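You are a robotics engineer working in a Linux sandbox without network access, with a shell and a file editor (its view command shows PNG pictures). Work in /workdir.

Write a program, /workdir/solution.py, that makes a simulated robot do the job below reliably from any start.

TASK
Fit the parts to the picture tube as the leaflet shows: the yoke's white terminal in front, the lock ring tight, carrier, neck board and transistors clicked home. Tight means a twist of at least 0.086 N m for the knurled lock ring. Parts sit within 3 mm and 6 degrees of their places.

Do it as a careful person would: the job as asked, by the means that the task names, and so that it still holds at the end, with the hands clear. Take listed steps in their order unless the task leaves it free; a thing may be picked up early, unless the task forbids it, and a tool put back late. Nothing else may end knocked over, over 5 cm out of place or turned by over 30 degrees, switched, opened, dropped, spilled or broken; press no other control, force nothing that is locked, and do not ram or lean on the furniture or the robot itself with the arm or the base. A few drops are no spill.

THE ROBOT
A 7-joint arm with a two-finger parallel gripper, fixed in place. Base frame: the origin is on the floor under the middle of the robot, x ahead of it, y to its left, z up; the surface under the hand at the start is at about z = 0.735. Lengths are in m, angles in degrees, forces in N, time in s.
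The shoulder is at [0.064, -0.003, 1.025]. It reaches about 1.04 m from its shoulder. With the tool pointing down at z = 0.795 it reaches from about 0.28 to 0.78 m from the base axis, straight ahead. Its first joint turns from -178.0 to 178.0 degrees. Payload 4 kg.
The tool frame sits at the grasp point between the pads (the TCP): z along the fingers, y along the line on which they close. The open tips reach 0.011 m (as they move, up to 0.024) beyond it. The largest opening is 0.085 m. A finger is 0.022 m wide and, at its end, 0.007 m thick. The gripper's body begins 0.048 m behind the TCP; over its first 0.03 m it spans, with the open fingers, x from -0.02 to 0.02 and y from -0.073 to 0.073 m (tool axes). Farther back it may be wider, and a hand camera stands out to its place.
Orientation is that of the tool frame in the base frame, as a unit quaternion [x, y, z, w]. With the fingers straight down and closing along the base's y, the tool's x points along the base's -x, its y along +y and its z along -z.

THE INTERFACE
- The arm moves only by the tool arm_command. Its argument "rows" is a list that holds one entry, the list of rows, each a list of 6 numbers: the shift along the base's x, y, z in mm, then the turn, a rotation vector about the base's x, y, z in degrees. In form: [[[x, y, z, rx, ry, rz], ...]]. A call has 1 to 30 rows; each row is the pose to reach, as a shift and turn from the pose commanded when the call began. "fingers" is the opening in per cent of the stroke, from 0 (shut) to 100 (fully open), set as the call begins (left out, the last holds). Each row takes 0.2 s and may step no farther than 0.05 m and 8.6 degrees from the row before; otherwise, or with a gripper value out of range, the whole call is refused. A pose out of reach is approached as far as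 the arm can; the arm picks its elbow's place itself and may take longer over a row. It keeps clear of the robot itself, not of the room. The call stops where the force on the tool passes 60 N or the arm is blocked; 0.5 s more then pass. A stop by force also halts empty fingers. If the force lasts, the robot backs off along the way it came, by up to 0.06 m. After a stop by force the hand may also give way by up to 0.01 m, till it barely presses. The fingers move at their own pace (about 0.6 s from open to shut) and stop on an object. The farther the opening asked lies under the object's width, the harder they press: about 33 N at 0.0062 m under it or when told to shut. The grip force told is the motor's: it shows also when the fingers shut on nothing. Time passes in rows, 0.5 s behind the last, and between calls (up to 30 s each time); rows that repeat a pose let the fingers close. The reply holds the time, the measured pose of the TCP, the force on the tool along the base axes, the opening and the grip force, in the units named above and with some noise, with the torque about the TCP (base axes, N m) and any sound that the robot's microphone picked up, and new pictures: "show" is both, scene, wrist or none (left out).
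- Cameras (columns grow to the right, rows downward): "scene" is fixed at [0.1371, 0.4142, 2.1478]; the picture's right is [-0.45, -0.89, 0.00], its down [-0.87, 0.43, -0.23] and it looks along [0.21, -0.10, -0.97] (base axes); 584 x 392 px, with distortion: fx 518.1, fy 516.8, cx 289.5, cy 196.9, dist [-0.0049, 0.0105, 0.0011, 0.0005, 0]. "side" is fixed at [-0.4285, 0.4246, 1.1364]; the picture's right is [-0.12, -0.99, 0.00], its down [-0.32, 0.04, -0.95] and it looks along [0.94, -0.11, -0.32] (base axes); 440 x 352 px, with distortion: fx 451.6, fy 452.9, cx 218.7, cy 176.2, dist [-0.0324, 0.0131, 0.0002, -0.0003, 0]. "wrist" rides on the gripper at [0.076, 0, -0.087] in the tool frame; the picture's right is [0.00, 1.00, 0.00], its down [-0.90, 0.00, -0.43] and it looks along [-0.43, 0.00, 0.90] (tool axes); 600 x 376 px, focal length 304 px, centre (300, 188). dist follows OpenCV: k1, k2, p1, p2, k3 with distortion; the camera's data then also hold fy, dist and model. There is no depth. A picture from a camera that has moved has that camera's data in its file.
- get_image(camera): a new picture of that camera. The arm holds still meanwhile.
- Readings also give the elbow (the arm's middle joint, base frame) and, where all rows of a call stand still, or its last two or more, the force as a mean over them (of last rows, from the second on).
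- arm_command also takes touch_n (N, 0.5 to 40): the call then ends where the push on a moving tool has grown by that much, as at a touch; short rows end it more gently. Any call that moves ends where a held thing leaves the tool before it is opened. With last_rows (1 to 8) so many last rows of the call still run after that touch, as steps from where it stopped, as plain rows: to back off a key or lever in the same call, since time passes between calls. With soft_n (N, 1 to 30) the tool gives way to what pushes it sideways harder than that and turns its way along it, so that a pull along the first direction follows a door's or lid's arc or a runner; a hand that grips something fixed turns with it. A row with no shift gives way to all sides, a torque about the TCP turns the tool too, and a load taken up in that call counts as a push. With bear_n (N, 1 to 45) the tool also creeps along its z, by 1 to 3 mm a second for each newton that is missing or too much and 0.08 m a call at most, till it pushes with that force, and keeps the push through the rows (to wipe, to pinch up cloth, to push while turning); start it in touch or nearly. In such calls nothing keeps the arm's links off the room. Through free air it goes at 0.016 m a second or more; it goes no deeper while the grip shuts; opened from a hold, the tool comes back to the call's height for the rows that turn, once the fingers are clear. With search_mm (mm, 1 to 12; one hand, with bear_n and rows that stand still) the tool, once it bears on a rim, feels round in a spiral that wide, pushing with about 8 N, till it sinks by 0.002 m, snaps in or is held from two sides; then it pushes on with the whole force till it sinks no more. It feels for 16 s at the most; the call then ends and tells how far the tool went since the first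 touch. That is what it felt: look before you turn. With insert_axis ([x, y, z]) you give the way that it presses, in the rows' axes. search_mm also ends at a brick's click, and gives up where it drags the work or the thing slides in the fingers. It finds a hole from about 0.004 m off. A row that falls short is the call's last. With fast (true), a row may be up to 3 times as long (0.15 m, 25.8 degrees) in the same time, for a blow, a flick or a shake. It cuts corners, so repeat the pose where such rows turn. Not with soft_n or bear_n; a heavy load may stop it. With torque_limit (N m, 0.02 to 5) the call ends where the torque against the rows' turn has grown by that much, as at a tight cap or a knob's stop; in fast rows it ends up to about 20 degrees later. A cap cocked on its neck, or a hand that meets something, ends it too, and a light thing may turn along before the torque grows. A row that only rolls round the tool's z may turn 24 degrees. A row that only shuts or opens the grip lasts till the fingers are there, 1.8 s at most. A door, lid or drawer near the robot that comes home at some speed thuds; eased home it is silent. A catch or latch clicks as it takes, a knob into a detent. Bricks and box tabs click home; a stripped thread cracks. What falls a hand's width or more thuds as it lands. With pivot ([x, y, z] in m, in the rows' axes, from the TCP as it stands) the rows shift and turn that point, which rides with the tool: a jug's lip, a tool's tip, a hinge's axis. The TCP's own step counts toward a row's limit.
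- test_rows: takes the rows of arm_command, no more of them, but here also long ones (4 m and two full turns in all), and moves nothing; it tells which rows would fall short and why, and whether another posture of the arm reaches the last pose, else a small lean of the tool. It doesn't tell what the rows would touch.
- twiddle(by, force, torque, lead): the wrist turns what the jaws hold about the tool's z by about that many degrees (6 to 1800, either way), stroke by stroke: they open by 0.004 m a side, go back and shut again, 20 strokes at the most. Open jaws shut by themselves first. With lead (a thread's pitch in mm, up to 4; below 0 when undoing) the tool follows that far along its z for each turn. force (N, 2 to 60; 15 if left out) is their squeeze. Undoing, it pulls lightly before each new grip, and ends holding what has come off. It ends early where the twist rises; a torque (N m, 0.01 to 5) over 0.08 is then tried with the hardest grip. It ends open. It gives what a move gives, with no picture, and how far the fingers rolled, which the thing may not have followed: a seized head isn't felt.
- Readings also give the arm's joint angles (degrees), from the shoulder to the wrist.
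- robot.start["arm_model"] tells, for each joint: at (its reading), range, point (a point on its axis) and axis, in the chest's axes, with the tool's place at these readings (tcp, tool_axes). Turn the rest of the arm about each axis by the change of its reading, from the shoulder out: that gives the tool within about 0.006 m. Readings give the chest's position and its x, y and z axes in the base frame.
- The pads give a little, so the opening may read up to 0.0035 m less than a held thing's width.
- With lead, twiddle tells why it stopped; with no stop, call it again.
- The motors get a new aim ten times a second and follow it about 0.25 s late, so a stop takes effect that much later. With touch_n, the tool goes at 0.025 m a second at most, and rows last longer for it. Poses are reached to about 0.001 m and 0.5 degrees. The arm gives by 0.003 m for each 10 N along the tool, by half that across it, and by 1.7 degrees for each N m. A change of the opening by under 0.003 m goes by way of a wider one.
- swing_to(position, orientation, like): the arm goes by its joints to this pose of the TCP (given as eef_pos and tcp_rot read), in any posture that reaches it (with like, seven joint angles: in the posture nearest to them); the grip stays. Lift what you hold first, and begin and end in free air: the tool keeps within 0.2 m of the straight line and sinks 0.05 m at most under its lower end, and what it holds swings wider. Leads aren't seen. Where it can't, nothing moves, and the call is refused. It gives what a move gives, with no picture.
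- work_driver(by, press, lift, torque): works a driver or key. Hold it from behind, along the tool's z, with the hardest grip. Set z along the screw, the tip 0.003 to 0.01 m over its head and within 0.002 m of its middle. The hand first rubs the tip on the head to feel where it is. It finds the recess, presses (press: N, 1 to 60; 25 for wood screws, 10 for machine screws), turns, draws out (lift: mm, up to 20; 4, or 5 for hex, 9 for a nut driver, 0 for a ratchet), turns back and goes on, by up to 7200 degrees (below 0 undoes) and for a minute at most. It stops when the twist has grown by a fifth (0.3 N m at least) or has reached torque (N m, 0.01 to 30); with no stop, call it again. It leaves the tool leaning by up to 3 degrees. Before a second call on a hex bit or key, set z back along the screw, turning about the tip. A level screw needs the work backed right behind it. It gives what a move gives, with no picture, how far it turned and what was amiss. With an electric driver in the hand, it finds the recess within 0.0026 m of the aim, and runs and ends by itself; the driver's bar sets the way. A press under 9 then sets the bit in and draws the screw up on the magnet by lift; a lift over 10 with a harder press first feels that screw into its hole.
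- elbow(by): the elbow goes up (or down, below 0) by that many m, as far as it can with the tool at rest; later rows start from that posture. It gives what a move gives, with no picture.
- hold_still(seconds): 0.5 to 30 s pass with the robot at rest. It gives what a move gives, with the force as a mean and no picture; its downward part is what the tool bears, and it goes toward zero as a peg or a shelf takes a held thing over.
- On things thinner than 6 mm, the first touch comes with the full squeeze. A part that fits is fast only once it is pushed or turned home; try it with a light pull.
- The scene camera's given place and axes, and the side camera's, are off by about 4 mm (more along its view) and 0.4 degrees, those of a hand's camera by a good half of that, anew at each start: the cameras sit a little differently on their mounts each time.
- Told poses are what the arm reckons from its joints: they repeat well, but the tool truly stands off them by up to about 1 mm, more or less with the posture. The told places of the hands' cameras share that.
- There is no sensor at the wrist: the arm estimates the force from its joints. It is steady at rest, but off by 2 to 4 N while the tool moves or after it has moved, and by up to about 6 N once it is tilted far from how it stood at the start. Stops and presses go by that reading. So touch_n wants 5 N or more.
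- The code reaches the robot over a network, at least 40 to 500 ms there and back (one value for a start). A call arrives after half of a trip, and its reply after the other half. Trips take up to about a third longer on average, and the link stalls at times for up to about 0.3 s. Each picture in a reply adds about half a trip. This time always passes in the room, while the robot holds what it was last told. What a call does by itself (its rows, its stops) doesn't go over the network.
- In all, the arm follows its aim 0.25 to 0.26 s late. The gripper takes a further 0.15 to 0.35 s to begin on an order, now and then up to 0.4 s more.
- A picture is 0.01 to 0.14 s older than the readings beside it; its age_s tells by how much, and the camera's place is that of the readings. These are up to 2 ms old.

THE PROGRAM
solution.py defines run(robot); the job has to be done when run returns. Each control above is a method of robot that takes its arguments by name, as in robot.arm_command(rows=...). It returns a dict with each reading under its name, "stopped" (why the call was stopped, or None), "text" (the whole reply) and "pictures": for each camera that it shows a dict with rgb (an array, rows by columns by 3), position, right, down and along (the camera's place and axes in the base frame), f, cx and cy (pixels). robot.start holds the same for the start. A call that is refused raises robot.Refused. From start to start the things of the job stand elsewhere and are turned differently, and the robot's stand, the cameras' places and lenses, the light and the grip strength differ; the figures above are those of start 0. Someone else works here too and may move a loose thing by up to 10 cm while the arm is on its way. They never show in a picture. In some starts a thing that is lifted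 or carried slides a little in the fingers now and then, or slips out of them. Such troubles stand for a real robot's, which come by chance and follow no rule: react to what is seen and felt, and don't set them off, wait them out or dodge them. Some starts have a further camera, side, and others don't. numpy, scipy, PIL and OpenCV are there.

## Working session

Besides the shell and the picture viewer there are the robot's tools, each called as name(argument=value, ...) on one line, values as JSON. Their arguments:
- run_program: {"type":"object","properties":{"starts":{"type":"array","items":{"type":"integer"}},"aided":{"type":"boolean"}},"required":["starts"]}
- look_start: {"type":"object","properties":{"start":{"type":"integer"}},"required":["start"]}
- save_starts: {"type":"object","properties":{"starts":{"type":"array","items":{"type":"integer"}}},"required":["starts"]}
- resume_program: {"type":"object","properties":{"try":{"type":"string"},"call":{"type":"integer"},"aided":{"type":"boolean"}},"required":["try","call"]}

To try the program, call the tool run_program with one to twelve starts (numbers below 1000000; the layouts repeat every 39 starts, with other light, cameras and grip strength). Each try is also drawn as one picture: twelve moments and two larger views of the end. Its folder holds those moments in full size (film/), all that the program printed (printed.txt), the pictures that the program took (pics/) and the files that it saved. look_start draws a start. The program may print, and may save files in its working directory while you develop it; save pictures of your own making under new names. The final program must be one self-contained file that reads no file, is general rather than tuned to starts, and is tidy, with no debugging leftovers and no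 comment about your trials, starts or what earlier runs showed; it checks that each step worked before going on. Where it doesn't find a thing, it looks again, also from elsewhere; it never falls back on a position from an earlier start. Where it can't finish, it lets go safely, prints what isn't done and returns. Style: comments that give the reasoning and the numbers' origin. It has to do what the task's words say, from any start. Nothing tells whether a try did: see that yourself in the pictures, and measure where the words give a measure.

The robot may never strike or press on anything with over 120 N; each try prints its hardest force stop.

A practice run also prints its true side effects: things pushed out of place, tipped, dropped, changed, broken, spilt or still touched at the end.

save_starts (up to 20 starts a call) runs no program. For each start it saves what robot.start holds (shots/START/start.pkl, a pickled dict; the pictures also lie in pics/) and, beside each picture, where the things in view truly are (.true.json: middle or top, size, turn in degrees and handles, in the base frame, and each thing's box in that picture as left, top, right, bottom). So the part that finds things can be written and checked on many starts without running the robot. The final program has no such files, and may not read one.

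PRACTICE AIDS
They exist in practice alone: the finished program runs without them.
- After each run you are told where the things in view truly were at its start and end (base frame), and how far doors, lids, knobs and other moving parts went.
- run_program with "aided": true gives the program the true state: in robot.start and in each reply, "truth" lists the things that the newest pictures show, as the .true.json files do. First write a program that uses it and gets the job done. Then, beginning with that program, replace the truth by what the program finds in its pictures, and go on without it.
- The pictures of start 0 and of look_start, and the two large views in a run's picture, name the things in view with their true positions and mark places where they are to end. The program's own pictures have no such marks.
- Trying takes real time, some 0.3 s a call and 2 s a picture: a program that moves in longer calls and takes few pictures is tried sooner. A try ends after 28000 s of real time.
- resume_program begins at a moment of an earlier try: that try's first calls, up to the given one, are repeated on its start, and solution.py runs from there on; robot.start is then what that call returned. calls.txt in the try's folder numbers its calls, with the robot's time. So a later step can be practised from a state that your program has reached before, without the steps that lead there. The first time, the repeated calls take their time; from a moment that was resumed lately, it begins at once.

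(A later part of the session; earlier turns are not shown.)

```bash
cd /workdir; cat src/30_vision.py
```

```text
# ------------------------------------------------------------------------------------------ vision

LIKELY = 0.22  # the least merit taken for a part; one in plain view gets 0.5 to 0.85, a blurred one less
FAINT = 4.0  # the slope, in levels a pixel, at which an edge stands out from the grain of a picture

# Hue as log(red / green) and log(blue / green) with grey at 0, then the range of log brightness.  All are
# taken relative to the mat in the same camera, which cancels the light's and the camera's cast.
COLOURS = {"mat": (-0.14, 0.15, -1.2, 0.3), "cradle": (-0.25, -0.15, -1.8, -0.2), "glass": (0, 0, -1.6, 0),
           "black": (0.04, -0.02, -3, -0.7), "white": (0, 0, -0.9, 1), "cream": (0.02, -0.07, -1.4, 1),
           "metal": (0.04, -0.04, -1.5, 1), "copper": (0.43, -0.33, -2, -0.6), "board": (0.3, -0.47, -1.6, 0),
           "orange": (0.45, -0.6, -1.8, 0.1), "red": (0.92, -0.07, -2.2, 0), "green": (-0.5, -0.5, -2.4, -0.2),
           "blue": (-0.28, 0.62, -2.2, 0)}


def fingertip(opening):
    """How far the fingertips reach beyond the TCP; the linkage draws them back as it opens."""
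    return np.interp(opening, [0, 12, 28, 42, 52, 66, 85], [24.1, 24.3, 23.9, 22.6, 20.6, 17.7, 11.3])


def lookup(image, pixels):
    """The image's values at any array of pixels, interpolated; 0 outside."""
    flat = np.asarray(pixels, np.float32).reshape(-1, 2)
    padded = np.resize(flat, (len(flat) // 512 + 1, 512, 2))
    values = cv2.remap(image, padded, None, cv2.INTER_LINEAR).reshape(-1, *image.shape[2:])
    return values[:len(flat)].reshape(*np.shape(pixels)[:-1], *image.shape[2:])


class Lens:
    """What is learnt about the wrist camera: how it sits off its told place, and its colour cast."""

    def __init__(self):
        self.offset = np.eye(4)
        self.mat_colour = np.array([105.0, 120, 135])


class View:
    """One picture of the wrist camera."""

    def __init__(self, picture, tool, opening, lens):
        self.rgb, self.focal = picture["rgb"], picture["f"]
        self.centre = np.array([picture["cx"], picture["cy"]]) - 0.5  # pixel middles lie at half numbers
        axes = np.stack([picture["right"], picture["down"], picture["along"]], 1)
        self.told = pose(np.array(picture["position"]) * 1000, Rotation.from_matrix(axes).as_rotvec(degrees=True))
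        self.tool, self.opening, self.lens = tool, opening, lens
        self.maps = {}

    @property
    def camera(self):
        return self.told @ self.lens.offset

    def pixels(self, points):
        camera = self.camera
        local = (points - camera[:3, 3]) @ camera[:3, :3]
        return local[..., :2] / np.maximum(local[..., 2:], 1) * self.focal + self.centre

    def on_level(self, pixels, height):
        """Where the rays through these pixels meet a level plane."""
        camera = self.camera
        rays = np.insert((pixels - self.centre) / self.focal, 2, 1, axis=-1) @ camera[:3, :3].T
        return camera[:3, 3] + rays * (height - camera[2, 3]) / np.minimum(rays[..., 2:], -1e-3)

    def eye(self, place):
        return moved(inv(place), self.camera[:3, 3])

    @cached_property
    def smooth(self):
        # The root evens out the contrast of edges in light and in shade.
        return cv2.GaussianBlur(16 * np.sqrt(self.rgb.astype(np.float32) + 4), (0, 0), 0.7)

    @cached_property
    def tones(self):
        """Each pixel's hue and brightness, in the measure of COLOURS."""
        logs = np.log((cv2.GaussianBlur(self.rgb, (0, 0), 0.7) + 10.0) / (self.lens.mat_colour + 10))
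        return np.dstack([logs[..., ::2] - logs[..., 1:2] + COLOURS["mat"][:2], logs.mean(2)])

    @cached_property
    def fingers(self):
        """A mask of the fingers, their links and the picture's margin."""
        mask = np.ones(self.rgb.shape[:2], np.uint8)
        mask[3:-3, 3:-3] = 0
        half, tip = self.opening / 2, fingertip(self.opening)
        for side in (1, -1):
            pad = grid([-11.5, 11.5], [half - 1, half + 8], [tip + 1, tip - 38])
            links = np.concatenate([grid([-14, 14], [half - 1, half + 20], [tip - 36]), grid([-20, 20], [8, 73], [-48])])
            back = grid([-11.5, 11.5], [half + 8, half + 15], [tip - 22, tip - 38])
            for corners in (np.concatenate([pad, back]), links):
                pixels = self.pixels(moved(self.tool, corners * [1, side, 1]))
                cv2.fillConvexPoly(mask, cv2.convexHull(np.round(pixels).astype(np.int32)), 1)
        return 1 - mask.astype(np.float32)

    @cached_property
    def slopes(self):
        """At each pixel the cosine and sine of twice the slope's direction, faded where there is no clear edge."""
        dx, dy = (cv2.Sobel(self.smooth, -1, *order) / 8 for order in ((1, 0), (0, 1)))
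        xx, yy, xy = (cv2.GaussianBlur((a * b).sum(2), (0, 0), 0.6) for a, b in ((dx, dx), (dy, dy), (dx, dy)))
        return np.dstack([xx - yy, 2 * xy]) / (xx + yy + FAINT ** 2)[..., None]

    def grain(self, pixels, normals, blur):
        """From 1 where a clear edge runs across the normal to -1 where one runs along it."""
        if blur not in self.maps:
            self.maps[blur] = cv2.GaussianBlur(self.slopes, (0, 0), blur + 0.01)
        x, y = normals.T
        return (lookup(self.maps[blur], pixels) * np.stack([x * x - y * y, 2 * x * y], 1)).sum(-1)

    def likeness(self, colour):
        """A map of how well each pixel suits a colour (0 to 1); shade and gloss change its strength, not its hue."""
        if colour not in self.maps:
            *hue, darkest, brightest = COLOURS[colour]
            hue, chroma, light = np.array(hue), self.tones[..., :2], self.tones[..., 2]
            strength = np.clip(chroma @ hue / (hue @ hue + 1e-6), 0.6, 1.5)
            off = norm(chroma - strength[..., None] * hue, axis=2) / (0.1 + 0.1 * norm(hue))
            beyond = np.maximum(np.maximum(darkest - light, light - brightest), 0) / 0.2
            suits = np.exp(-(off ** 2 + beyond ** 2) / 2).astype(np.float32)
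            if colour != "mat":  # the mat is half way to blue and to grey: what suits it better counts less
                suits *= np.minimum(suits / (self.likeness("mat") + 1e-3), 1) ** 2
            self.maps[colour] = suits
        return self.maps[colour]

    def shows(self, points, others=()):
        """Which points are in the picture and hidden neither by the hand nor by other (shape, place) pairs."""
        pixels = self.pixels(points)
        inside = ((pixels > 3) & (pixels < np.array(self.rgb.shape[1::-1]) - 4)).all(-1)
        local = moved(inv(self.tool), points)
        # The camera looks in between the pads, so they never hide what lies between them.
        between = (np.abs(local[:, 1]) < self.opening / 2 - 1) & (local[:, 2] > -15) & (local[:, 0] > -35)
        seen = inside & (between | (lookup(self.fingers, pixels) > 0.5))
        for shape, place in others:
            eye = self.eye(place)
            rays = moved(inv(place), points) - eye
            seen &= shape.cast(eye, unit(rays))[0] > norm(rays, axis=1) - 0.3
        return seen

    def outline(self, shape, place, others=()):
        """The shape's visible edge points (in its own frame), their weights and the edges' normals in the picture."""
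        points, directions, weights = shape.outline(self.eye(place))
        seen = self.shows(moved(place, points), others)
        points, directions = points[seen], directions[seen]
        run = self.pixels(moved(place, points + directions)) - self.pixels(moved(place, points - directions))
        # An edge seen end-on is crowded with points: weigh each by the length that it stands for.
        length = norm(run, axis=1) * norm(points - self.eye(place), axis=1) / (2 * self.focal)
        return points, weights[seen] * np.minimum(length, 1), unit(run)[:, ::-1] * [1, -1]

    def nearest_edges(self, pixels, normals, reach):
        """How far along each normal the nearest clear edge lies, and how clear it is (0 to 1)."""
        offsets = steps(reach + 1, 0.5)
        line = pixels[:, None] + offsets[:, None] * normals[:, None]
        along = normals[:, None, ::-1] * [1, -1]
        profile = sum(lookup(self.smooth, line + k * along) for k in (-1, 0, 1)) / 3
        slope, offsets = norm(profile[:, 2:] - profile[:, :-2], axis=2), offsets[2:-2]
        before, here, after = slope[:, :-2], slope[:, 1:-1], slope[:, 2:]
        clear = here ** 2 / (here ** 2 + FAINT ** 2) * ((here >= before) & (here > after))
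        best = np.arange(len(pixels)), (clear * here ** 0.25 * np.exp(-(offsets / reach) ** 2)).argmax(1)
        top = 0.25 * (before - after)[best] / np.minimum((before - 2 * here + after)[best], -1e-6)
        return offsets[best[1]] + np.clip(top, -0.25, 0.25), clear[best]


def solve(misses, spread, start):
    """Robust least squares: misses(x) gives (pixel misses, weights, scale); x is drawn to 0 within its spread."""
    x = start.copy()
    nudges = np.eye(len(x)) * 0.01
    for _ in range(3):
        miss, weight, scale = misses(x)
        slopes = np.stack([(misses(x + nudge)[0] - miss) / 0.01 for nudge in nudges], 1)
        # Neighbouring edge points err together, so each counts as if it were good to about 1 px.
        weighted = slopes.T * (weight / (1 + (miss / scale) ** 2) ** 2)
        x -= np.linalg.solve(weighted @ slopes + np.diag(spread ** -2.0), weighted @ miss + x / spread ** 2)
    return x


def fit(views, shape, start, spread, others=(), reaches=(3, 2, 1.5, 1.5), calibrate=False):
    """The place near start at which the shape's edges fall on the views' edges.

    spread tells how far it may shift (x, y, z) and turn (x, y, z) in its own frame.  With calibrate the
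    camera's offset is fitted too, within 4 mm and 0.5 degrees: twice what its told place is off by.
    """
    lens, first = views[0].lens, views[0].lens.offset
    spread = np.array([*spread, *([4, 4, 4, 0.5, 0.5, 0.5] if calibrate else [])], float)
    pivot, x = pose(shape.middle), np.zeros(len(spread))

    def place_at(x):
        if calibrate:
            lens.offset = first @ pose(x[6:9], x[9:])
        return start @ pivot @ pose(x[:3], x[3:6]) @ inv(pivot)

    for reach in reaches:
        place, matches, weights = place_at(x), [], []
        for view in views:
            points, weight, normals = view.outline(shape, place, others)
            pixels = view.pixels(moved(place, points))
            off, clear = view.nearest_edges(pixels, normals, reach)
            matches.append((view, points, pixels + off[:, None] * normals, normals))
            weights.append(weight * clear)

        def misses(x):
            place = place_at(x)
            miss = [((view.pixels(moved(place, points)) - target) * normals).sum(1)
                    for view, points, target, normals in matches]
            return np.concatenate(miss), np.concatenate(weights), 0.6 * reach

        x = solve(misses, spread, x)
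    return place_at(x)


def support(views, shape, place, others=()):
    """The weight of the shape's edge points that meet an edge in the views, and the weight of all that show."""
    met = shown = 0
    for view in views:
        points, weights, normals = view.outline(shape, place, others)
        pixels = view.pixels(moved(place, points))
        off, clear = view.nearest_edges(pixels, normals, 1.5)
        met += weights @ (np.exp(-(off / 0.9) ** 2) * np.sqrt(clear * np.maximum(view.grain(pixels, normals, 0), 0)))
        shown += weights.sum()
    return met, shown


def tint(view, shape, place, shifts, others=()):
    """How well the picture's colours suit the shape (0 to 1), for each shift of its place."""
    points, colours = shape.patches(view.eye(place))
    points = moved(place, points)
    seen = view.shows(points, others)
    shares = [lookup(view.likeness(colour), view.pixels(points[seen & (colours == colour)][:40] + shifts[:, None])).mean(1)
              for colour in sorted(set(colours[seen]))]
    return np.mean(shares, 0) if shares else np.zeros(len(shifts))


def merit(views, shape, place, others=()):
    """How sure it is (0 to 1) that the shape is at this place: it needs both its edges and its colours."""
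    met, shown = support(views, shape, place, others)
    colour = np.mean([tint(view, shape, place, np.zeros((1, 3)), others)[0] for view in views])
    # The 10 keeps a sliver that shows beside a finger from passing for the whole part.
    return met / (shown + 10) * min(0.1 + 1.5 * colour, 1)


def scan(view, shape, seeds, shifts, step, others=()):
    """Tries every seed pose at every shift (a grid with this step); gives each seed's best place, best first."""
    found = []
    for seed in seeds:
        points, weights, normals = view.outline(shape, seed, others)
        if len(points) < 12:
            continue
        some = slice(None, None, len(points) // 200 + 1)
        blur = round(0.4 * step * view.focal / norm(view.eye(seed) - shape.middle))
        edges = view.grain(view.pixels(moved(seed, points[some]) + shifts[:, None]), normals[some], blur)
        score = edges @ weights[some] / (weights[some].sum() + 10) + 0.3 * tint(view, shape, seed, shifts, others)
        found.append((score.max(), pose(shifts[score.argmax()]) @ seed))
    return [place for _, place in sorted(found, key=lambda entry: -entry[0])]


def best_fit(views, shape, starts, spread, others=()):
    """Fits from each start; gives the best place and its merit."""
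    places = [fit(views, shape, start, spread, others) for start in starts]
    return max(((place, merit(views, shape, place, others)) for place in places),
               key=lambda entry: entry[1], default=(None, 0))


def mark_of(view, shape, place, others):
    """The outline of what stands out from the shape's round body."""
    outline = view.outline(shape, place, others)
    return [values[shape.body.gap(outline[0]) > 0.3] for values in outline]


def best_turn(views, part, place, half, others):
    """Turns a marked part about its axis, by half at most, to where the views best bear out its mark.

    Gives that place, and its lead over any clearly different turn (a mark in plain view leads by 4 or more).
    """
    shape, sectors, fine = part.shape, steps(half, 12), np.arange(-6, 6)
    angles, evidence = sectors[:, None] + fine, np.zeros((len(sectors), len(fine)))
    turns = np.array([spin(angle)[:3, :3].T for angle in fine])
    for view, (k, sector) in product(views, enumerate(sectors)):
        turned = place @ spin(sector)
        points, weights, normals = mark_of(view, shape, turned, others)
        faces = shape.patches(view.eye(turned))[0]
        faces = faces[(shape.body.gap(faces) > 0.3) & view.shows(moved(turned, faces), others)]
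        if len(points):
            pixels = view.pixels(moved(turned, points @ turns))
            # An edge that a turn only slides along itself could as well be a rim of something else.
            telling = 0.3 + np.abs((unit(pixels[-1] - pixels[0]) * normals).sum(1))
            colour = lookup(view.likeness(shape.solids[-1].colour), view.pixels(moved(turned, faces @ turns))).mean(1) \
                if len(faces) else 1
            evidence[k] += view.grain(pixels, normals, 0.7) @ (weights * telling) * np.minimum(0.2 + 1.3 * colour, 1)
    evidence -= np.minimum(np.abs(angles) / 6, 2)  # where little shows, the turn that was expected wins
    best = angles.flat[evidence.argmax()]
    return place @ spin(best), evidence.max() - evidence[np.abs(wrap(angles - best, part.period)) > 12].max()


def sightings(view, part, possible):
    """The possible spots where edges in all of the part's colours come thickest, best first."""
    shape, (rows, columns) = part.shape, view.fingers.shape
    spots = view.on_level(grid(range(rows), range(columns))[:, ::-1], part.level + shape.middle[2]).reshape(rows, columns, 3)
    edges = norm(view.slopes, axis=2) * view.fingers * possible(part, spots)
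    size = 0.3 * (shape.high - shape.low).max() * view.focal / (view.camera[2, 3] - part.level)
    shares = [cv2.GaussianBlur(view.likeness(colour) * edges, (0, 0), size) for colour in {s.colour for s in shape.solids}]
    density = np.prod(shares, 0) ** (1 / len(shares))
    peaks = (density == cv2.dilate(density, np.ones((int(4 * size),) * 2))) & (density > 0.005)
    return spots[peaks][np.argsort(-density[peaks])]


def attitudes(part, tilt):
    """The ways that the part can lie at this tilt, near enough to each other for a fit to take over."""
    if not tilt:
        return [spin(yaw) for yaw in (range(0, part.period, 15) if part.angular else [0])]
    sides = range(0, part.period, 90) if part.angular else [0]
    return [spin(way) @ pose(turn=(tilt, 0, 0)) @ spin(side) for side in sides
            for way in range(0, 360, 15 if part.angular or tilt > 45 else 30)]


def locate(view, part, guess, reach, tilts, others):
    """Looks for a loose part within reach of a guess at its place; gives its place and the merit of that.

    One view leaves height and tilt unsure, so a place other than upright on the part's own level has to
    earn its keep: its merit is docked.
    """
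    shape, step = part.shape, max(1.5, reach / 10)
    shifts, pixel = grid(steps(reach, step), steps(reach, step), [0]), view.pixels(moved(guess, shape.middle))

    def starts(tilt):
        seeds = []
        for attitude in (spin(yaw_of(guess)) @ way for way in attitudes(part, tilt)):
            middle, bottom = moved(attitude, shape.middle), moved(attitude, shape.edges[0])[:, 2].min()
            height = MAT + middle[2] - bottom if tilt > 45 else part.level + shape.middle[2] * (not tilt)
            seeds.append(pose(view.on_level(pixel, height) - middle) @ attitude)
        return scan(view, shape, seeds, shifts, step, others)[:4 if tilt else 2]

    def consider(places, spread, docked):
        place, score = best_fit([view], shape, places, spread, others)
        if score > LIKELY and part.marked:
            turned, _ = best_turn([view], part, place, part.period / 2, others)
            place, score = best_fit([view], shape, [turned], spread, others)
        return place, score - docked

    upright, loose = part.spread(3, 0.3, 0.01, 5), part.spread(4, 5, 8, 8)
    options = [consider(starts(0), upright, 0)]
    place, score = options[0]
    if score > 0.6 or not tilts:
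        return place, score
    if score > LIKELY / 2:
        for level in {BENCH, MAT, PEG_BOARD if part.holder else MAT} - {part.level}:
            middle = view.on_level(view.pixels(moved(place, shape.middle)), level + shape.middle[2])
            options.append(consider([pose(middle - moved(place, shape.middle)) @ place], upright, 0.12 if part.holder else 0.04))
    for places in [[guess] + [place] * (place is not None), *map(starts, tilts)]:
        options.append(consider(places, loose, 0.18 if part.holder else 0.1))
    return max(options, key=lambda option: option[1])


def census(views, parts, tilts, others, possible):
    """Gives a place for each part found in the views; tilts(part) and possible(part, spots) tell where to look."""
    leads, finds = [], []
    for part, view in product({part.shape: part for part in parts}.values(), views):
        leads += [(rank, part, view, spot) for rank, spot in enumerate(sightings(view, part, possible)[:7])]

    def share_out(least):
        """Each part takes the best find of its shape that no better find has claimed the spot of."""
        places, spots = {}, []
        for score, shape, place in sorted(finds, key=lambda find: -find[0]):
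            spot = moved(place, shape.middle)
            takers = [part for part in parts if part.shape is shape and part not in places]
            if takers and score > least and all(norm((spot - other)[:2]) > 22 for other in spots):
                places[takers[0]] = place
                spots.append(spot)
        return places, spots

    # One ring-shaped part can pass for another up to a merit of 0.65, and more easily if it may be tilted.
    # So all that stand upright claim their spots first, and only the rest is looked for at a tilt.
    for tilted, enough in ((False, 0.7), (True, 0.42)):
        for _, part, view, spot in sorted(leads, key=lambda lead: lead[0]):
            places, spots = share_out(enough)
            if all(norm((spot - other)[:2]) > 25 for other in spots) \
                    and any(twin.shape is part.shape and twin not in places for twin in parts):
                place, score = locate(view, part, pose(spot - part.shape.middle), 30, tilts(part) if tilted else [], others)
                if score > LIKELY and possible(part, moved(place, part.shape.middle)):
                    finds.append((score, part.shape, place))
    return share_out(LIKELY)[0]


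def find_mat(picture):
    """The mat's rough place from the overhead camera, and how clearly it stands out.

    The mat is the one large oblong that is bluer than the wood round it.
    """
    cell = 5
    span = steps(1000, cell)
    axes = np.stack([picture["right"], picture["down"], picture["along"]])
    local = (grid(span + 400, span, [MAT]) - np.array(picture["position"]) * 1000) @ axes.T
    matrix = np.array([[picture["f"], 0, picture["cx"]], [0, picture.get("fy", picture["f"]), picture["cy"]], [0, 0, 1]])
    pixels = cv2.projectPoints(local, np.zeros(3), np.zeros(3), matrix, np.array(picture.get("dist", [0] * 5), float))[0]
    rgb = lookup(picture["rgb"].astype(np.float32), pixels.reshape(len(span), len(span), 2)) + 20
    blue = np.clip(np.log(rgb[..., 2] / rgb[..., 0]), -0.25, 0.25)
    sizes = [np.round(2 * MAT_SHAPE.high[1::-1] / cell).astype(int) + 12 * k for k in (-1, 0, 1)]
    best = (-np.inf,)
    for yaw in range(-90, 90, 2):
        level = cv2.warpAffine(blue, cv2.getRotationMatrix2D((len(span) // 2,) * 2, -yaw, 1), blue.shape)
        sums = np.diff([cv2.boxFilter(level, -1, tuple(size), normalize=False) for size in sizes], axis=0)
        inside, outside = sums / np.diff(np.prod(sizes, 1))[:, None, None]  # two bands along the mat's edge
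        i, j = np.unravel_index((inside - outside).argmax(), blue.shape)
        best = max(best, (inside[i, j] - outside[i, j], yaw, span[i], span[j]))
    contrast, yaw, x, y = best
    place = pose((400, 0, 0), (0, 0, yaw)) @ pose((x, y, 0))
    return place @ spin(180 * (place[:2, 3] @ place[:2, 1] < 0)), contrast
```

```bash
cd /workdir; cat src/40_arm.py; cat src/dev.py; cat lg.sh; cat dv.py
```

```text
# --------------------------------------------------------------------------------------------- arm

# From the arm's model: its first two axes meet here, the links are 420 and 314 long, and the wrist's
# middle lies 310 behind the TCP.  712 of the full 734 keeps the elbow bent.
SHOULDER, UPPER_ARM, FOREARM, HAND, STRETCH = np.array([60.0, 0, 1025]), 420, 314, 310, 712
DOWN = pose(turn=(180, 0, 0))  # fingers down, camera toward +x


class Setback(Exception):
    """A step did not work; the reason is the message."""


def bearing(place):
    return np.degrees(np.arctan2(place[1] - SHOULDER[1], place[0] - SHOULDER[0]))


def split(tool):
    """The tool's lean off the vertical (a rotation vector) and its roll: 0 with the camera on the far side."""
    axis = np.cross([0, 0, -1], tool[:3, 2])
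    lean = unit(axis) * np.degrees(np.arctan2(norm(axis), -tool[2, 2]))
    return lean, wrap(yaw_of(pose(turn=-lean) @ tool) - bearing(tool[:3, 3]))


def join(place, lean, roll):
    return pose(place, lean) @ spin(roll + bearing(place)) @ DOWN


def to_wrist(tool):
    return tool[:3, 3] - HAND * tool[:3, 2] - SHOULDER


def reachable(tool):
    """Whether the wrist keeps off the body, and the elbow, joint 6 (117 degrees) and joint 7 (175) off their ends."""
    wrist = to_wrist(tool)
    length = norm(wrist)
    if not 260 < length <= STRETCH or norm(wrist[:2]) < 150 or abs(split(tool)[1]) > 150:
        return False
    rise = np.arcsin(wrist[2] / length) - np.arccos((length ** 2 + FOREARM ** 2 - UPPER_ARM ** 2) / (2 * length * FOREARM))
    return np.array([*np.cos(rise) * unit(wrist[:2]), np.sin(rise)]) @ tool[:3, 2] > np.cos(np.radians(110))


def within_reach(tool):
    """The same place, with the fingers pointing outward as far as it takes to reach it."""
    lean, tool = spin(bearing(tool[:3, 3])), tool.copy()
    outward = (lean @ pose(turn=(0, -0.5, 0)) @ inv(lean))[:3, :3]
    for _ in range(100):
        if norm(to_wrist(tool)) <= STRETCH:
            break
        tool[:3, :3] = outward @ tool[:3, :3]
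    return tool


def hand_points(opening):
    """Points on the fingers, their links, the palm, the camera and the wrist, in the tool's frame."""
    half, tip = opening / 2, fingertip(opening)
    finger = np.concatenate([grid(steps(11, 5.5), [half, half + 7], tip - np.arange(0, 21, 5)),
                             grid(steps(11, 11), [half, half + 15], [tip - 28, tip - 38]),
                             grid(steps(20, 20), [half + 15, half + 30], [-35, -48, -78])])
    wrist = [moved(spin(angle), grid([48], [0], np.arange(-100, -300, -45))) for angle in range(0, 360, 30)]
    return np.concatenate([finger, finger * [1, -1, 1], grid(steps(20, 5), steps(20, 5), [-48]),
                           grid([45, 68, 92], steps(46, 23), [-72, -112]), *wrist])


def hold(grip, lean, tips, aside):
    """The tool's pose in a part's frame.

    A lean about the closing axis points the fingers toward the camera's side.  Their lower corner is then
    at the height tips, and the part's axis crosses their end this far aside of its middle, toward that corner.
    """
    height = tips + (11 - aside) * abs(np.sin(np.radians(lean)))
    return (pose((grip.middle, 0, height), (0, 0, grip.heading)) @ pose(turn=(0, -lean, 0)) @ DOWN
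            @ pose((aside * np.sign(lean), 0, -fingertip(grip.width))))


def route(start, goals, step=40):
    """Poses from start through the goals.  The roll never passes 180, where the seventh joint ends."""
    poses = []
    for goal in goals:
        first, last = (np.array([*tool[:3, 3], *split(tool)[0], split(tool)[1]]) for tool in (start, goal))
        turn = abs(last[6] - first[6]) + norm(last[3:6] - first[3:6]) + abs(bearing(last) - bearing(first))
        for between in np.linspace(first, last, int(max(norm(last[:3] - first[:3]) / step, turn / 6)) + 2)[1:]:
            poses.append(within_reach(join(between[:3], between[3:6], between[6])))
        start = goal
    return poses


class Arm:
    """The robot's controls in terms of poses."""

    def __init__(self, robot):
        self.robot, self.lens, self.clicks = robot, Lens(), 0
        self.note(robot.start, True)

    def note(self, reply, adrift):
        """Takes in a reply; adrift says that the commanded pose is now the measured one."""
        self.reply, self.opening = reply, reply["width"] * 1000
        self.tool = pose(np.array(reply["eef_pos"]) * 1000, Rotation.from_quat(reply["tcp_rot"]).as_rotvec(degrees=True))
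        self.clicks += any(line.startswith("heard") and ("snap" in line or "click" in line)
                           for line in reply["text"].splitlines())
        if adrift:
            self.aim = self.tool.copy()

    def call(self, control, **arguments):
        try:
            return control(**arguments)
        except self.robot.Refused as refusal:
            raise Setback(str(refusal)) from refusal

    def send(self, poses, look=False, **options):
        """Runs through the poses; tells whether it got to the last."""
        while poses:
            # A call takes 30 rows, and a rotation vector is only unambiguous under 180 degrees.
            turns = [turn_of(tool @ inv(self.aim)) for tool in poses[:30]]
            count = next((k for k, turn in enumerate(turns) if k and norm(turn) > 160), len(turns))
            rows = [[*map(float, tool[:3, 3] - self.aim[:3, 3]), *map(float, turn)] for tool, turn in zip(poses, turns[:count])]
            last, poses = poses[count - 1], poses[count:]
            reply = self.call(self.robot.arm_command, rows=[rows], show="wrist" if look and not poses else "none", **options)
            short = bool(reply["stopped"]) or "out of reach" in reply["text"]
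            self.aim = last
            self.note(reply, short)
            if short:
                return False
        return True

    def move(self, *goals, opening=None, step=40, **options):
        """A move through free air, with one more row at the end for the arm to come to rest."""
        if opening is not None:
            options["fingers"] = min(100.0, opening / 0.85)
        poses = route(self.aim, goals, step)
        if not self.send(poses + poses[-1:], **options):
            raise Setback(self.reply["stopped"] or "a pose was out of reach")

    def settle(self, goal):
        """The joints stick by up to 1 mm; aiming past the goal by most of the miss brings that under 0.4."""
        for _ in range(3):
            miss = goal[:3, 3] - self.tool[:3, 3]
            if norm(miss[:2]) < 0.4:
                break
            self.send([pose(0.7 * miss) @ self.aim] * 2)

    def feel(self, shift, force, **options):
        """Goes slowly by a shift, and no farther than to a touch of this force; tells whether it touched."""
        count = int(np.clip(np.ceil(norm(shift) / 2), 1, 30))
        return not self.send([pose(np.array(shift) * (k + 1) / count) @ self.aim for k in range(count)], touch_n=force, **options)

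    def set_fingers(self, opening, **options):
        self.send([self.aim] * 4, fingers=min(100.0, opening / 0.85), **options)

    def swing(self, tool):
        """Goes to a pose in the plain posture, elbow up and no joint wound up; failing that, straight there."""
        like = [float(angle) for angle in (bearing(tool[:3, 3]), 30, 0, 65, 0, 85, split(tool)[1])]
        try:
            self.note(self.robot.swing_to(position=list(tool[:3, 3] / 1000), like=like,
                                          orientation=list(Rotation.from_matrix(tool[:3, :3]).as_quat())), True)
        except self.robot.Refused:
            self.move(tool)

    def twist(self, by, torque):
        """Turns what is between the fingers along a thread of pitch 2; gives how far, and whether it came tight."""
        self.note(self.call(self.robot.twiddle, by=by, force=15, torque=torque, lead=2 if by > 0 else -2), True)
        return abs(self.reply["fingers rolled"]), "twist" in (self.reply["stopped"] or "")

    def view(self):
        """The wrist picture that came with the last reply, or else a new one."""
        if "wrist" not in self.reply["pictures"]:
            self.send([self.aim], look=True)
        return View(self.reply["pictures"]["wrist"], self.tool, self.opening, self.lens)




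# ===== development only =====
import pickle, sys, time, builtins, traceback
np.set_printoptions(suppress=True,precision=1,linewidth=200)
REC=[]; LOG=open('log.txt','w'); J=[None]
def log(*a): print(f"{J[0].arm.reply['t']:6.1f}",*a,file=LOG,flush=True)
def _tpose(t):
    P=pose((*np.array(t['centre'][:2])*1000,t['foot_top_z'][0]*1000),(0,0,t['yaw']))
    if 'clamp' in t['name']: P=P@pose((-3.6,0,0))
    if 'tube' in t['name']: P[2,3]=0
    return P
def _err(part,place):
    job=J[0]; T=[t for t in job.arm.reply.get('truth') or [] if all(w in t['name'] for w in part.name.split()) and (part.name!='yoke' or 'clamp' not in t['name'])]
    if not T or place is None: return ''
    t=min(T,key=lambda t:norm((_tpose(t)-place)[:3,3])); d=SC['fix']@_tpose(t)
    return f"ERR{(place-d)[:3,3]@job.tube[:3,:3]} y{wrap(yaw_of(inv(d)@place),part.period or 1):.1f} truetilt {t['tilt']}"
def _rel(place,to=None):
    d=inv(J[0].tube if to is None else to)@place
    return f"{d[:3,3]} y{yaw_of(d):.1f} t{tilt_of(d):.1f}"
_view=Arm.view
def view(self):
    v=_view(self); job=J[0]; f=sys._getframe(1)
    if f.f_code.co_name=='look_from': f=f.f_back
    REC.append((f.f_code.co_name,self.reply['pictures']['wrist'],self.tool,self.opening,self.reply.get('truth'),self.lens.offset.copy(),self.lens.mat_colour.copy(),
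      dict(n=len(job.fitted),tube=job.tube,held=job.held,width=job.width,place=job.places.get(job.parts[min(15,len(job.fitted))]))))
    return v
Arm.view=view
_note=Arm.note
def note(self,reply,adrift):
    _note(self,reply,adrift)
    if J[0]:
        for l in reply['text'].split('\n'):
            if l.startswith(('heard','fingers rolled')) or 'out of reach' in l or 'first touch' in l: log('     >',l[:200])
        if reply['stopped']: log('     > STOP',reply['stopped'][:70].replace('stopped in ',''),'w',round(self.opening,1),'F',reply['ft_force'],'at',moved(inv(J[0].tube),self.tool[:3,3]))
Arm.note=note
def wrapm(cls,name,after):
    f=getattr(cls,name)
    def g(self,*a,**k):
        r=f(self,*a,**k); after(self,r,*a,**k); return r
    setattr(cls,name,g)
SC={}
_bf=best_fit
def best_fit(views,shape,starts,spread,others=()):
    r=_bf(views,shape,starts,spread,others); SC.setdefault('s',[]).append(round(float(r[1]),2)); return r
def scores():
    return SC.pop('s',[])[-5:]
_loc=locate
def locate(view,part,spot,reach,*a):
    r=_loc(view,part,spot,reach,*a)
    if reach!=30: log(f'  locate#{len(REC)-1}',reach,_rel(r[0]) if r[0] is not None else None,round(r[1],2),scores(),_err(part,r[0]))
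    else: scores()
    return r
def _fix(s,r):
    if s.robot.start.get('truth'): SC['fix']=s.tube@inv(_tpose(s.robot.start['truth'][0]))
wrapm(Job,'begin',_fix)
_bt=best_turn
def best_turn(views,part,place,half,others):
    r=_bt(views,part,place,half,others)
    if sys._getframe(1).f_code.co_name!='consider': log('    turn',len(views),round(yaw_of(inv(place)@r[0])),'lead',round(r[1],1))
    return r
wrapm(Job,'survey',lambda s,r,*a:log('survey: missing',[p.name for p in s.parts[len(s.fitted):] if p not in s.places]))
wrapm(Job,'plan',lambda s,r,p:log('  plan',r and (f"w{r[1]} lean {norm(split(r[0])[0]):.0f} roll {split(r[0])[1]:.0f} inpart {_rel(r[0]@DOWN,s.places[p])}")))
wrapm(Job,'fetch',lambda s,r,p:log('  fetched w',round(s.arm.opening,1),'J',np.round(s.arm.reply['joint angles']).astype(int)))
wrapm(Arm,'swing',lambda s,r,p:log('  swing J',np.round(s.reply['joint angles']).astype(int)))
_ih=Job.in_hand
def in_hand(s,view,p):
    old=s.held; r=_ih(s,view,p); d=inv(old)@s.held
    log(f'  in_hand#{len(REC)-1}',r,'change',(s.held-old)[:3,3],f'y{yaw_of(d):.1f} t{tilt_of(d):.1f}',scores(),_err(p,view.tool@s.held)); return r
Job.in_hand=in_hand
_tr=Job.track
def track(s,view,others=()):
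    old=s.tube; scores(); _tr(s,view,others)
    sc=scores()
    if s.tube is not old or sc[-1]<0.5: log('    track',_rel(s.tube,old),sc)
Job.track=track
wrapm(Job,'inspect',lambda s,r,p:log(f'  inspect#{len(REC)-1}',r,_rel(s.places[p],s.seat(p)) if p in s.places else None,scores(),_err(p,s.places.get(p))))
_rl=Job.release
def release(s):
    p=s.parts[len(s.fitted)]; log('  release at',s.held is not None and _rel(s.arm.tool@s.held,s.seat(p)) or '-','F',s.arm.reply['ft_force']); _rl(s)
Job.release=release
_in=Job.install
def install(s,p):
    log('==',p.name); _in(s,p)
Job.install=install
_init=Job.__init__
def init(s,robot):
    _init(s,robot); J[0]=s
Job.__init__=init
_print=print
def print(*a,**k):
    _print(*a,**k)
    if 'file' not in k and J[0]: log('!!!!',*a)
_run=run
def run(robot):
    try: _run(robot)
    finally: pickle.dump((robot.start.get('truth'),J[0].mat,J[0].tube,REC),open('rec.pkl','wb'))
#!/bin/bash
# condensed log: only what is unusual
for d in "$@"; do echo "### $d"; python - $d <<'P'
import sys,re
L=open(f'/workdir/runs/{sys.argv[1]}/log.txt').read().split('\n'); cur=''
for l in L:
    l=re.sub(r'\s+',' ',l).replace('truetilt','T').replace('[ ','[').replace('stopped in row','row').replace('the force on the tool changed by as much as was ask','touch').strip()
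    if '==' in l: cur=l; continue
    odd='!!!!' in l or 'False' in l or 'STOP' in l and 'twist' not in l or 'thud' in l or 'out of reach' in l or 'survey' in l and '[]' not in l or 'first touch' in l or 'None' in l
    m=re.search(r'ERR\[([^\]]*)\] y(\S+)',l)
    if m:
        e=[abs(float(x)) for x in m[1].split()]
        odd|=max(e[:2])>2.1 or e[2]>1.7 or abs(float(m[2]))>2.6
    m=re.search(r'change \[([^\]]*)\] y(\S+) t(\S+)',l)
    if m: odd|=max(abs(float(x)) for x in m[1].split())>2.4 or abs(float(m[2]))>4 or float(m[3])>4
    m=re.search(r'lean (\d+)',l)
    if m: odd|=int(m[1])>14
    if odd:
        if cur: print(cur); cur=''
        print('  ',l[:150])
print('  end',L[-2][:30])
P
done
from final import *
import tools, json, glob, pickle, time
from tools import sheet, loadpic
np.set_printoptions(suppress=True,precision=2,linewidth=200)
def mount(n):
    s=tools.start(n); T=np.eye(4); T[:3,:3]=Rotation.from_quat(s['tcp_rot']).as_matrix(); T[:3,3]=np.array(s['eef_pos'])*1000
    return inv(T)@View(s['pictures']['wrist'],T,85,Lens()).told
def tubepose(n):
    o,R=tools.tube(n); return pose(o*1000,(0,0,np.degrees(np.arctan2(R[1,0],R[0,0]))))
def load(path,n,lens,opening=85):
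    p=loadpic(path); v=View(p,None,opening,lens); v.tool=v.told@inv(mount(n)); return v
def overlay(v,shape,place,half=None,size=400,others=(),draw=True):
    c=v.pixels(moved(place,shape.middle))
    if half is None: half=np.abs(v.pixels(moved(place,shape.edges[0]))-c).max()*1.2+3
    k=size/2/half
    M=np.array([[k,0,size/2-k*c[0]],[0,k,size/2-k*c[1]]])
    im=cv2.warpAffine(v.rgb,M,(size,size),flags=cv2.INTER_CUBIC)
    im=(255*(im/255.)**0.75).astype(np.uint8)
    if draw:
        P,W,N=v.outline(shape,place,others)
        for p,w in zip(v.pixels(moved(place,P))*k+M[:,2],W):
            cv2.circle(im,(int(p[0]*8),int(p[1]*8)),9,(0,255,0) if w>0.52 else (0,255,255),-1,cv2.LINE_AA,3)
    return im
def evid(views,shape,place):
    s=0;n=0
    for v in views:
        P,W,N=v.outline(shape,place)
        off,cl=v.nearest_edges(v.pixels(moved(place,P)),N,2.5)
        s+=(W*cl*(np.exp(-(off/0.6)**2)+0.5*np.exp(-(off/1.6)**2))).sum(); n+=W.sum()
    return s/n
def tune(make,prm,views,place,spread=[3,3,.01,.01,.01,2],rounds=(2.0,1.0,0.5)):
    prm=dict(prm)
    for r in rounds:
        for k in prm:
            c=prm[k]+np.linspace(-r,r,11)
            e=[evid(views,make(**{**prm,k:x}),place) for x in c]
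            prm[k]=round(float(c[np.argmax(e)]),2)
        place=fit(views,make(**prm),place,spread)
    print(prm,round(max(e),3)); return make(**prm),place
def rec(run):
    truth,mat,tube,R=pickle.load(open(f'runs/{run}/rec.pkl','rb')); L=Lens()
    return truth,mat,tube,[View(r[1],r[2],r[3],L) for r in R],L
def tpose(t):
    P=pose((*np.array(t['centre'][:2])*1000,t['foot_top_z'][0]*1000),(0,0,t['yaw']))
    if 'clamp' in t['name']: P=P@pose((-3.6,0,0))
    if 'tube' in t['name']: P[2,3]=0
    return P
SH={'picture tube':TUBE,'deflection yoke':YOKE,'yoke clamp':CLAMP,'ring carrier':CARRIER,'white spacer ring':SPACER,'knurled lock ring':LOCK_RING,'neck board':BOARD}
for c in ('red','black','blue'): SH[c+' magnet ring']=magnet_ring(c)
for c in ('red','green','blue'): SH[c+' gun transistor']=transistor(c)
def rec2(run):
    truth,mat,tube,R=pickle.load(open(f'runs/{run}/rec.pkl','rb'))[:4]; V=[]
    for r in R:
        L=Lens(); L.offset,L.mat_colour=r[5],r[6]; v=View(r[1],r[2],r[3],L); v.tag=r[0]; v.truth=r[4]; V.append(v)
    return truth,mat,tube,V
PARTS=leaflet()
def rec3(run):
    truth,mat,tube,R=pickle.load(open(f'runs/{run}/rec.pkl','rb'))[:4]; V=[]
    for r in R:
        L=Lens(); L.offset,L.mat_colour=r[5],r[6]; v=View(r[1],r[2],r[3],L); v.tag=r[0]; v.truth=r[4]; v.__dict__.update(r[7]); V.append(v)
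        v.part=PARTS[min(v.n,15)]
        v.scenery=[(TUBE,v.tube)]+[(p.shape,v.tube@pose(p.seat if p.shape is not LOCK_RING else (0,0,922))) for p in PARTS[:v.n]]
    if truth:
        fix=V[5].tube@inv(tpose(truth[0]))
        for v in V: v.fix=fix
    return V
def true_place(v,part=None,near=None):
    part=part or v.part
    T=[t for t in v.truth or [] if all(w in t['name'] for w in part.name.split()) and (part.name!='yoke' or 'clamp' not in t['name'])]
    if not T: return None,None
    near=v.tool if near is None else near
    t=min(T,key=lambda t:norm((tpose(t)-near)[:3,3])); return v.fix@tpose(t),t
```

```bash
cd /workdir; sed -n 1,270p src/50_job.py
```

```text
# --------------------------------------------------------------------------------------------- job

HIGH = 1030  # at this height of the TCP a held part clears the finished tube (981) by 13 or more
SPARE = 12  # how much wider than a part the fingers open round it
FLAT = [3, 3, 0.01, 0.01, 0.01, 3]  # the spread of a thing that stands on a known level
# Spots in the tube's frame for the camera to look straight down on.  From 380 up it takes in 750 x 290
# clear of the fingers, so the first three cover the mat; the others see round the tube and past the mat.
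NEAR_SPOTS = (-270, -90), (260, -170), (300, -20)
FAR_SPOTS = (400, -90), (130, -10), (0, -210), (-130, -10), (-400, -40), (-330, -200)


class Job:
    def __init__(self, robot):
        self.robot, self.arm, self.parts = robot, Arm(robot), leaflet()
        self.mat = self.tube = None
        self.places = {}  # where each part was last seen, unless it is held or fitted
        self.homes = {}  # where the parts with a holder were laid out
        self.decoys = []  # shapes and spots that a close look did not bear out
        self.fallen = set()  # parts that may lie on their side
        self.shunned = []  # poses of the tool at which a grip has failed
        self.fitted = []
        self.held, self.width = None, 0  # the held part's pose in the tool's frame, and the grip's width

    # ---- what is where

    def over(self, x, y, z, heading=90, lean=0):
        """A pose of the tool in the tube's frame."""
        return self.tube @ pose((x, y, z), (0, 0, heading)) @ pose(turn=(0, -lean, 0)) @ DOWN

    def seat(self, part):
        return self.tube @ pose(part.seat)

    def rest(self, part):
        """Where the part is let go: its seat, or the start of its thread."""
        return raised(self.seat(part), part.thread)

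    def tilts(self, part):
        """The tilts to look for a part at: propped up on some edge or, after a fall, on its side."""
        return [30, 95] if part in self.fallen else [30]

    def note(self, part, place):
        """Notes where a loose part is, and with it where its holder is."""
        if part.holder and part not in self.fallen and abs(place[2, 3] - part.level) < 2 and tilt_of(place) < 1:
            mates = [other for other in self.homes if other.holder is part.holder]
            if part in mates and all(norm((self.homes[other] - place)[:2, 3]) > 12 for other in mates):
                for other in mates:  # the holder has been moved, with all that is on it
                    del self.homes[other]
                    self.places.pop(other, None)
            self.homes[part] = place
        self.places[part] = place

    def scenery(self):
        """The tube and what is on it, as (shape, place) pairs."""
        return [(TUBE, self.tube)] + [(part.shape, self.seat(part)) for part in self.fitted]

    def obstacles(self, part):
        """What the hand must keep off while it handles this part, each with a margin for how well it is known."""
        leaflet_stand = self.mat @ pose((0, 215, BENCH), (-30, 0, 0))
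        return ([(TUBE, self.tube, 1.5), (FUNNEL, self.tube, 2), (LEAFLET, leaflet_stand, 3),
                 (MAT_SHAPE, self.mat, 0.7), (TABLE, self.mat, 0.7)]
                + [(other.shape, self.seat(other), 0.7) for other in self.fitted]
                + [(other.holder, home, 0.7) for other, home in self.homes.items()]
                + [(other.shape, place, 3.5) for other, place in self.places.items() if other is not part])

    def clear(self, tool, width, part):
        """Whether the hand fits in at this pose, both shut on a width and open round it."""
        points = moved(tool, np.concatenate([hand_points(width), hand_points(width + SPARE)]))
        return all(shape.gap(moved(inv(place), points)).min() >= margin for shape, place, margin in self.obstacles(part))

    def entry(self, part):
        """The height under which the part's foot is round the neck or in its socket."""
        return part.seat[2] + 6 if part.seat[2] > NECK_TOP else NECK_TOP

    def threaded(self, part, place):
        """Whether the part is on its way down to its seat, or on it."""
        off = moved(inv(self.seat(part)), place[:3, 3])
        return norm(off[:2]) < 6 and off[2] > -6 and place[2, 3] < self.entry(part)

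    # ---- looking

    def travel(self, goal, **options):
        """Goes straight to a pose close by; to any other up, across above everything, and down."""
        aim = self.arm.aim
        far = norm((goal - aim)[:2, 3]) > 25 or norm(turn_of(goal @ inv(aim))) > 25
        self.arm.move(*[raised(tool, max(0, HIGH - tool[2, 3])) for tool in (aim, goal) if far], goal, **options)

    def unwind(self):
        """Joints 1 and 3 can wind up against each other.  A swing undoes that; it may sink by 50 on its way."""
        arm = self.arm
        if abs(arm.reply["joint angles"][2]) > 50:
            arm.move(raised(arm.aim, max(0, HIGH + 50 - arm.aim[2, 3])))
            arm.swing(within_reach(self.over(0, -60, HIGH + 50)))

    def overlook(self, spot, roll):
        """The lowest pose over a spot, 70 or more above it and fingers down, in which the hand has 20 to spare."""
        tools = (within_reach(join((*spot[:2], z), (0, 0, 0), roll)) for z in np.arange(spot[2] + 70, HIGH + 100, 20))
        return next(tool for tool in tools if tool[2, 3] > HIGH or self.clear(raised(tool, -20), 70, None))

    def look_from(self, tool, **options):
        self.travel(tool, look=True, **options)
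        return self.arm.view()

    def begin(self):
        """Finds mat and tube, calibrates the wrist camera on the tube and looks the parts over."""
        arm, scene = self.arm, self.robot.start["pictures"]["scene"]
        arm.move(raised(arm.aim, max(0, 1050 - arm.aim[2, 3])), opening=85)
        for aside in (40, -80, None):
            self.mat, contrast = find_mat(scene)
            self.tube = self.mat @ pose((0, 55, 0))  # a first guess: the middle of the mat's far part
            if contrast > 0.1:
                arm.swing(within_reach(self.over(0, 0, 1070)))
                view = arm.view()
                bare = moved(self.mat, grid(steps(120, 10), np.arange(-150, -60, 10), [MAT]))
                arm.lens.mat_colour = np.median(lookup(view.rgb, view.pixels(bare)), 0)
                if self.spot_tube(view):
                    break
            if aside is None:
                raise Setback("the tube was not found")
            arm.move(spin(aside) @ arm.aim)  # the arm may have stood in the overhead camera's way
            scene = self.robot.get_image(camera="scene")["pictures"]["scene"]
        # Turning the hand over the tube tells the camera's offset apart from the tube's place.
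        tools = [self.over(0, 0, 1000, heading) for heading in (0, 90, 180)] + [self.over(0, -70, 1010)]
        views = [view]
        for tool in tools:
            arm.move(tool, look=True)
            views.append(arm.view())
        self.tube = fit(views, TUBE, self.tube, [5, 5, 0.01, 0.01, 0.01, 2], (), (10, 8, 6, 4, 3, 2, 1.5, 1.5), True)
        views = self.survey(NEAR_SPOTS)
        self.mat = fit(views, MAT_SHAPE, self.mat, [20, 20, 0.01, 0.01, 0.01, 2], self.scenery(), (25, 20, 12, 6, 3, 2))

    def spot_tube(self, view):
        """Looks for the tube within 120 and 30 degrees of where it is thought to be; tells whether it is there."""
        seeds = [self.tube @ spin(yaw) for yaw in steps(30, 3)]
        starts = scan(view, TUBE, seeds, grid(steps(120, 4), steps(120, 4), [0]), 4, self.scenery()[1:])
        place, score = best_fit([view], TUBE, starts[:3], FLAT)
        if score > 0.4:
            self.tube = place
        return score > 0.4

    def track(self, view, others=()):
        """Keeps up with the tube, which stands loose.  Once the board is on, it is the nearer landmark."""
        board = next((part for part in self.fitted if part.shape is BOARD), None)
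        shape, place = (BOARD, self.seat(board)) if board else (TUBE, self.tube)
        others = [thing for thing in [*self.scenery(), *others] if thing[0] is not shape]
        found, score = best_fit([view], shape, [place], FLAT, others)
        if score < 0.35:
            for heading in (90, 0, 180):
                if self.spot_tube(self.look_from(self.over(0, -40, 1070, heading))):
                    raise Setback("the tube has been moved")
            raise Setback("the tube was not found")
        # One view has the tube to about 0.5; a smaller change than that says less than the calibration did.
        if board or norm((found - place)[:2, 3]) > 0.8 or abs(yaw_of(inv(place) @ found)) > 0.7:
            self.tube = found @ inv(place) @ self.tube

    def survey(self, spots, on_tube=False):
        """Looks down from each spot and takes stock of the loose parts."""
        def possible(part, spots):
            """On the mat or a little beside it, but short of the leaflet, whose drawings look like the parts."""
            along, across, _ = np.moveaxis(moved(inv(self.mat), spots), -1, 0)
            free = (np.abs(along) < (700 if on_tube else 540)) & (-200 < across) & (across < 208)
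            if not on_tube:
                free &= (np.abs(moved(inv(self.tube), spots)[..., :2]) > (108, 90)).any(-1)
            for shape, decoy in self.decoys:
                free &= (norm((spots - decoy)[..., :2], axis=-1) > 25) | (shape is not part.shape)
            return free

        # The camera looks 25.5 degrees inward, so this lean turns it straight down, 31 beyond the TCP.
        views = [self.look_from(self.over(x, y - 31, HIGH, 90, 25.5), opening=85) for x, y in spots]
        self.places = {}
        for part, place in census(views, self.parts[len(self.fitted):], self.tilts, self.scenery(), possible).items():
            self.note(part, place)
        return views

    def search(self, part):
        self.survey(NEAR_SPOTS)
        if part not in self.places:
            self.decoys.clear()
            self.fallen.add(part)
            self.survey(NEAR_SPOTS + FAR_SPOTS, True)
        if part not in self.places:
            raise Setback("it was not found")

    def look_at(self, part, tool, opening):
        """Looks for a loose part close up and notes its place; where it is not, the spot is a decoy."""
        place = self.places.pop(part)
        view = self.look_from(within_reach(tool), opening=opening)
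        for reach in (10, 50):
            found, score = locate(view, part, place, reach, self.tilts(part), self.scenery())
            if score > 0.3:
                return self.note(part, self.find_mark(part, found, view))
        self.decoys.append((part.shape, moved(place, part.shape.middle)))

    def in_hand(self, view, part):
        """Measures how the part sits in the fingers; it may have slid along them, or turned or nodded between them."""
        shape, others, expected = part.shape, self.scenery(), view.tool @ self.held
        shifts = grid(steps(4, 0.5), steps(1.5, 0.5), [0]) @ view.tool[:3, :3].T
        starts = [expected, *scan(view, shape, [expected], shifts, 0.5, others)]
        place, score = best_fit([view], shape, starts, part.spread(1, 0.3, 1, 2), others)
        # One view tells little about depth, so a slide along the fingers or a nod must fit clearly better.
        pads = view.tool @ pose((0, 0, fingertip(self.width) - 4))
        seeds = [pads @ pose(turn=(0, nod, 0)) @ inv(pads) @ expected @ spin(yaw)
                 for nod in steps(12, 6) for yaw in (steps(24, 6) if part.angular else [0])]
        shifts = grid(steps(6, 1), steps(1, 1), np.arange(-3, 9)) @ view.tool[:3, :3].T
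        slid, worth = best_fit([view], shape, scan(view, shape, seeds, shifts, 1, others)[:3], part.spread(2, 2, 5, 8), others)
        if worth > score + 0.07:
            place, score = slid, worth
        if part.marked and mark_of(view, shape, place, others)[1].sum() > 7:
            place, _ = best_turn([view], part, place, 30, others)
        if score > LIKELY:
            self.held = inv(view.tool) @ place
        return score > LIKELY

    def find_mark(self, part, place, view):
        """The place with the part's turn put beyond doubt; gloss or the neck can hide a mark from one side."""
        views, rolls = [view], sorted((-80, 0, 80), key=lambda roll: -abs(roll - split(view.tool)[1]))[:2]
        while part.marked:
            turned, lead = best_turn(views, part, place, part.period / 2, self.scenery())
            if lead > 2.5 or not rolls:
                return turned
            roll = rolls.pop(0)
            views.append(self.look_from(self.overlook(place[:3, 3], roll)))
        return place

    def inspect(self, part):
        """Looks at the part on the tube and notes its place there, if any; tells whether that is its seat."""
        shape = part.shape
        # The yoke's terminal is hidden from behind; all else shows from there.
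        height = max(NECK_TOP, part.seat[2] + shape.high[2]) + 36
        view = self.look_from(self.over(*part.seat[:2], height, 0 if shape is YOKE else 90), opening=70)
        self.track(view, [(shape, self.seat(part))])
        seat, others = self.seat(part), self.scenery()
        place, score = best_fit([view], shape, [seat], part.spread(0.5, 0.5, 1, 3), others)
        seeds = [seat @ spin(yaw) for yaw in (steps(24, 6) if part.angular else [0])]
        shifts = grid([0], [0], np.arange(0, self.entry(part) - part.seat[2] + 2))
        stuck, worth = best_fit([view], shape, scan(view, shape, seeds, shifts, 1, others)[:2], part.spread(1, 2, 5, 8), others)
        if worth > score + 0.1:
            place, score = stuck, worth
        self.places.pop(part, None)
        if score < LIKELY:
            self.fallen.add(part)
            return False
        self.places[part] = self.find_mark(part, place, view)
        off = inv(seat) @ self.places[part]
        # The task allows 3 and 6 degrees; the rest is left for the picture's own error.
        return norm(off[:3, 3]) < 2.2 and tilt_of(off) < 4 and abs(wrap(yaw_of(off), part.period or 1)) < 3.5

    # ---- planning

    def landing(self, part, held, width, target, period):
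        """The tool's pose from which a part so held is left on a target; None if the hand has no room there.

        The part can be left in any turn of its period.  Where the palm would meet the neck or the fingertips
        the ring below, it is let go a little early and slides the rest.
        """
        tools = [target @ spin(turn) @ inv(held) for turn in range(0, 360, period or 15)]
        tools = sorted(filter(reachable, tools), key=lambda tool: abs(split(tool)[1]))[:3]
        for drop, tool in product(np.arange(0, 0.5 if part.clicks else 12, 0.5), tools):
            if self.clear(raised(tool, drop), width, part):
                return raised(tool, drop)
        return None

    def plan(self, part):
        """The best pose of the tool to grip the part as it lies, and the grip's width; None if there is none."""
        place, choices, best = self.places[part], [], (np.inf, None)
        threaded = self.threaded(part, place)
        for grip, lean, (rank, tips), way in product(part.grips, steps(60, 5), enumerate(part.tips), (1, 0, -1)):
            aside = way * min(6, abs(lean) / 5)
            covered = tips + (11 - aside) * abs(np.sin(np.radians(lean))) <= part.shape.high[2] - 2.1
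```

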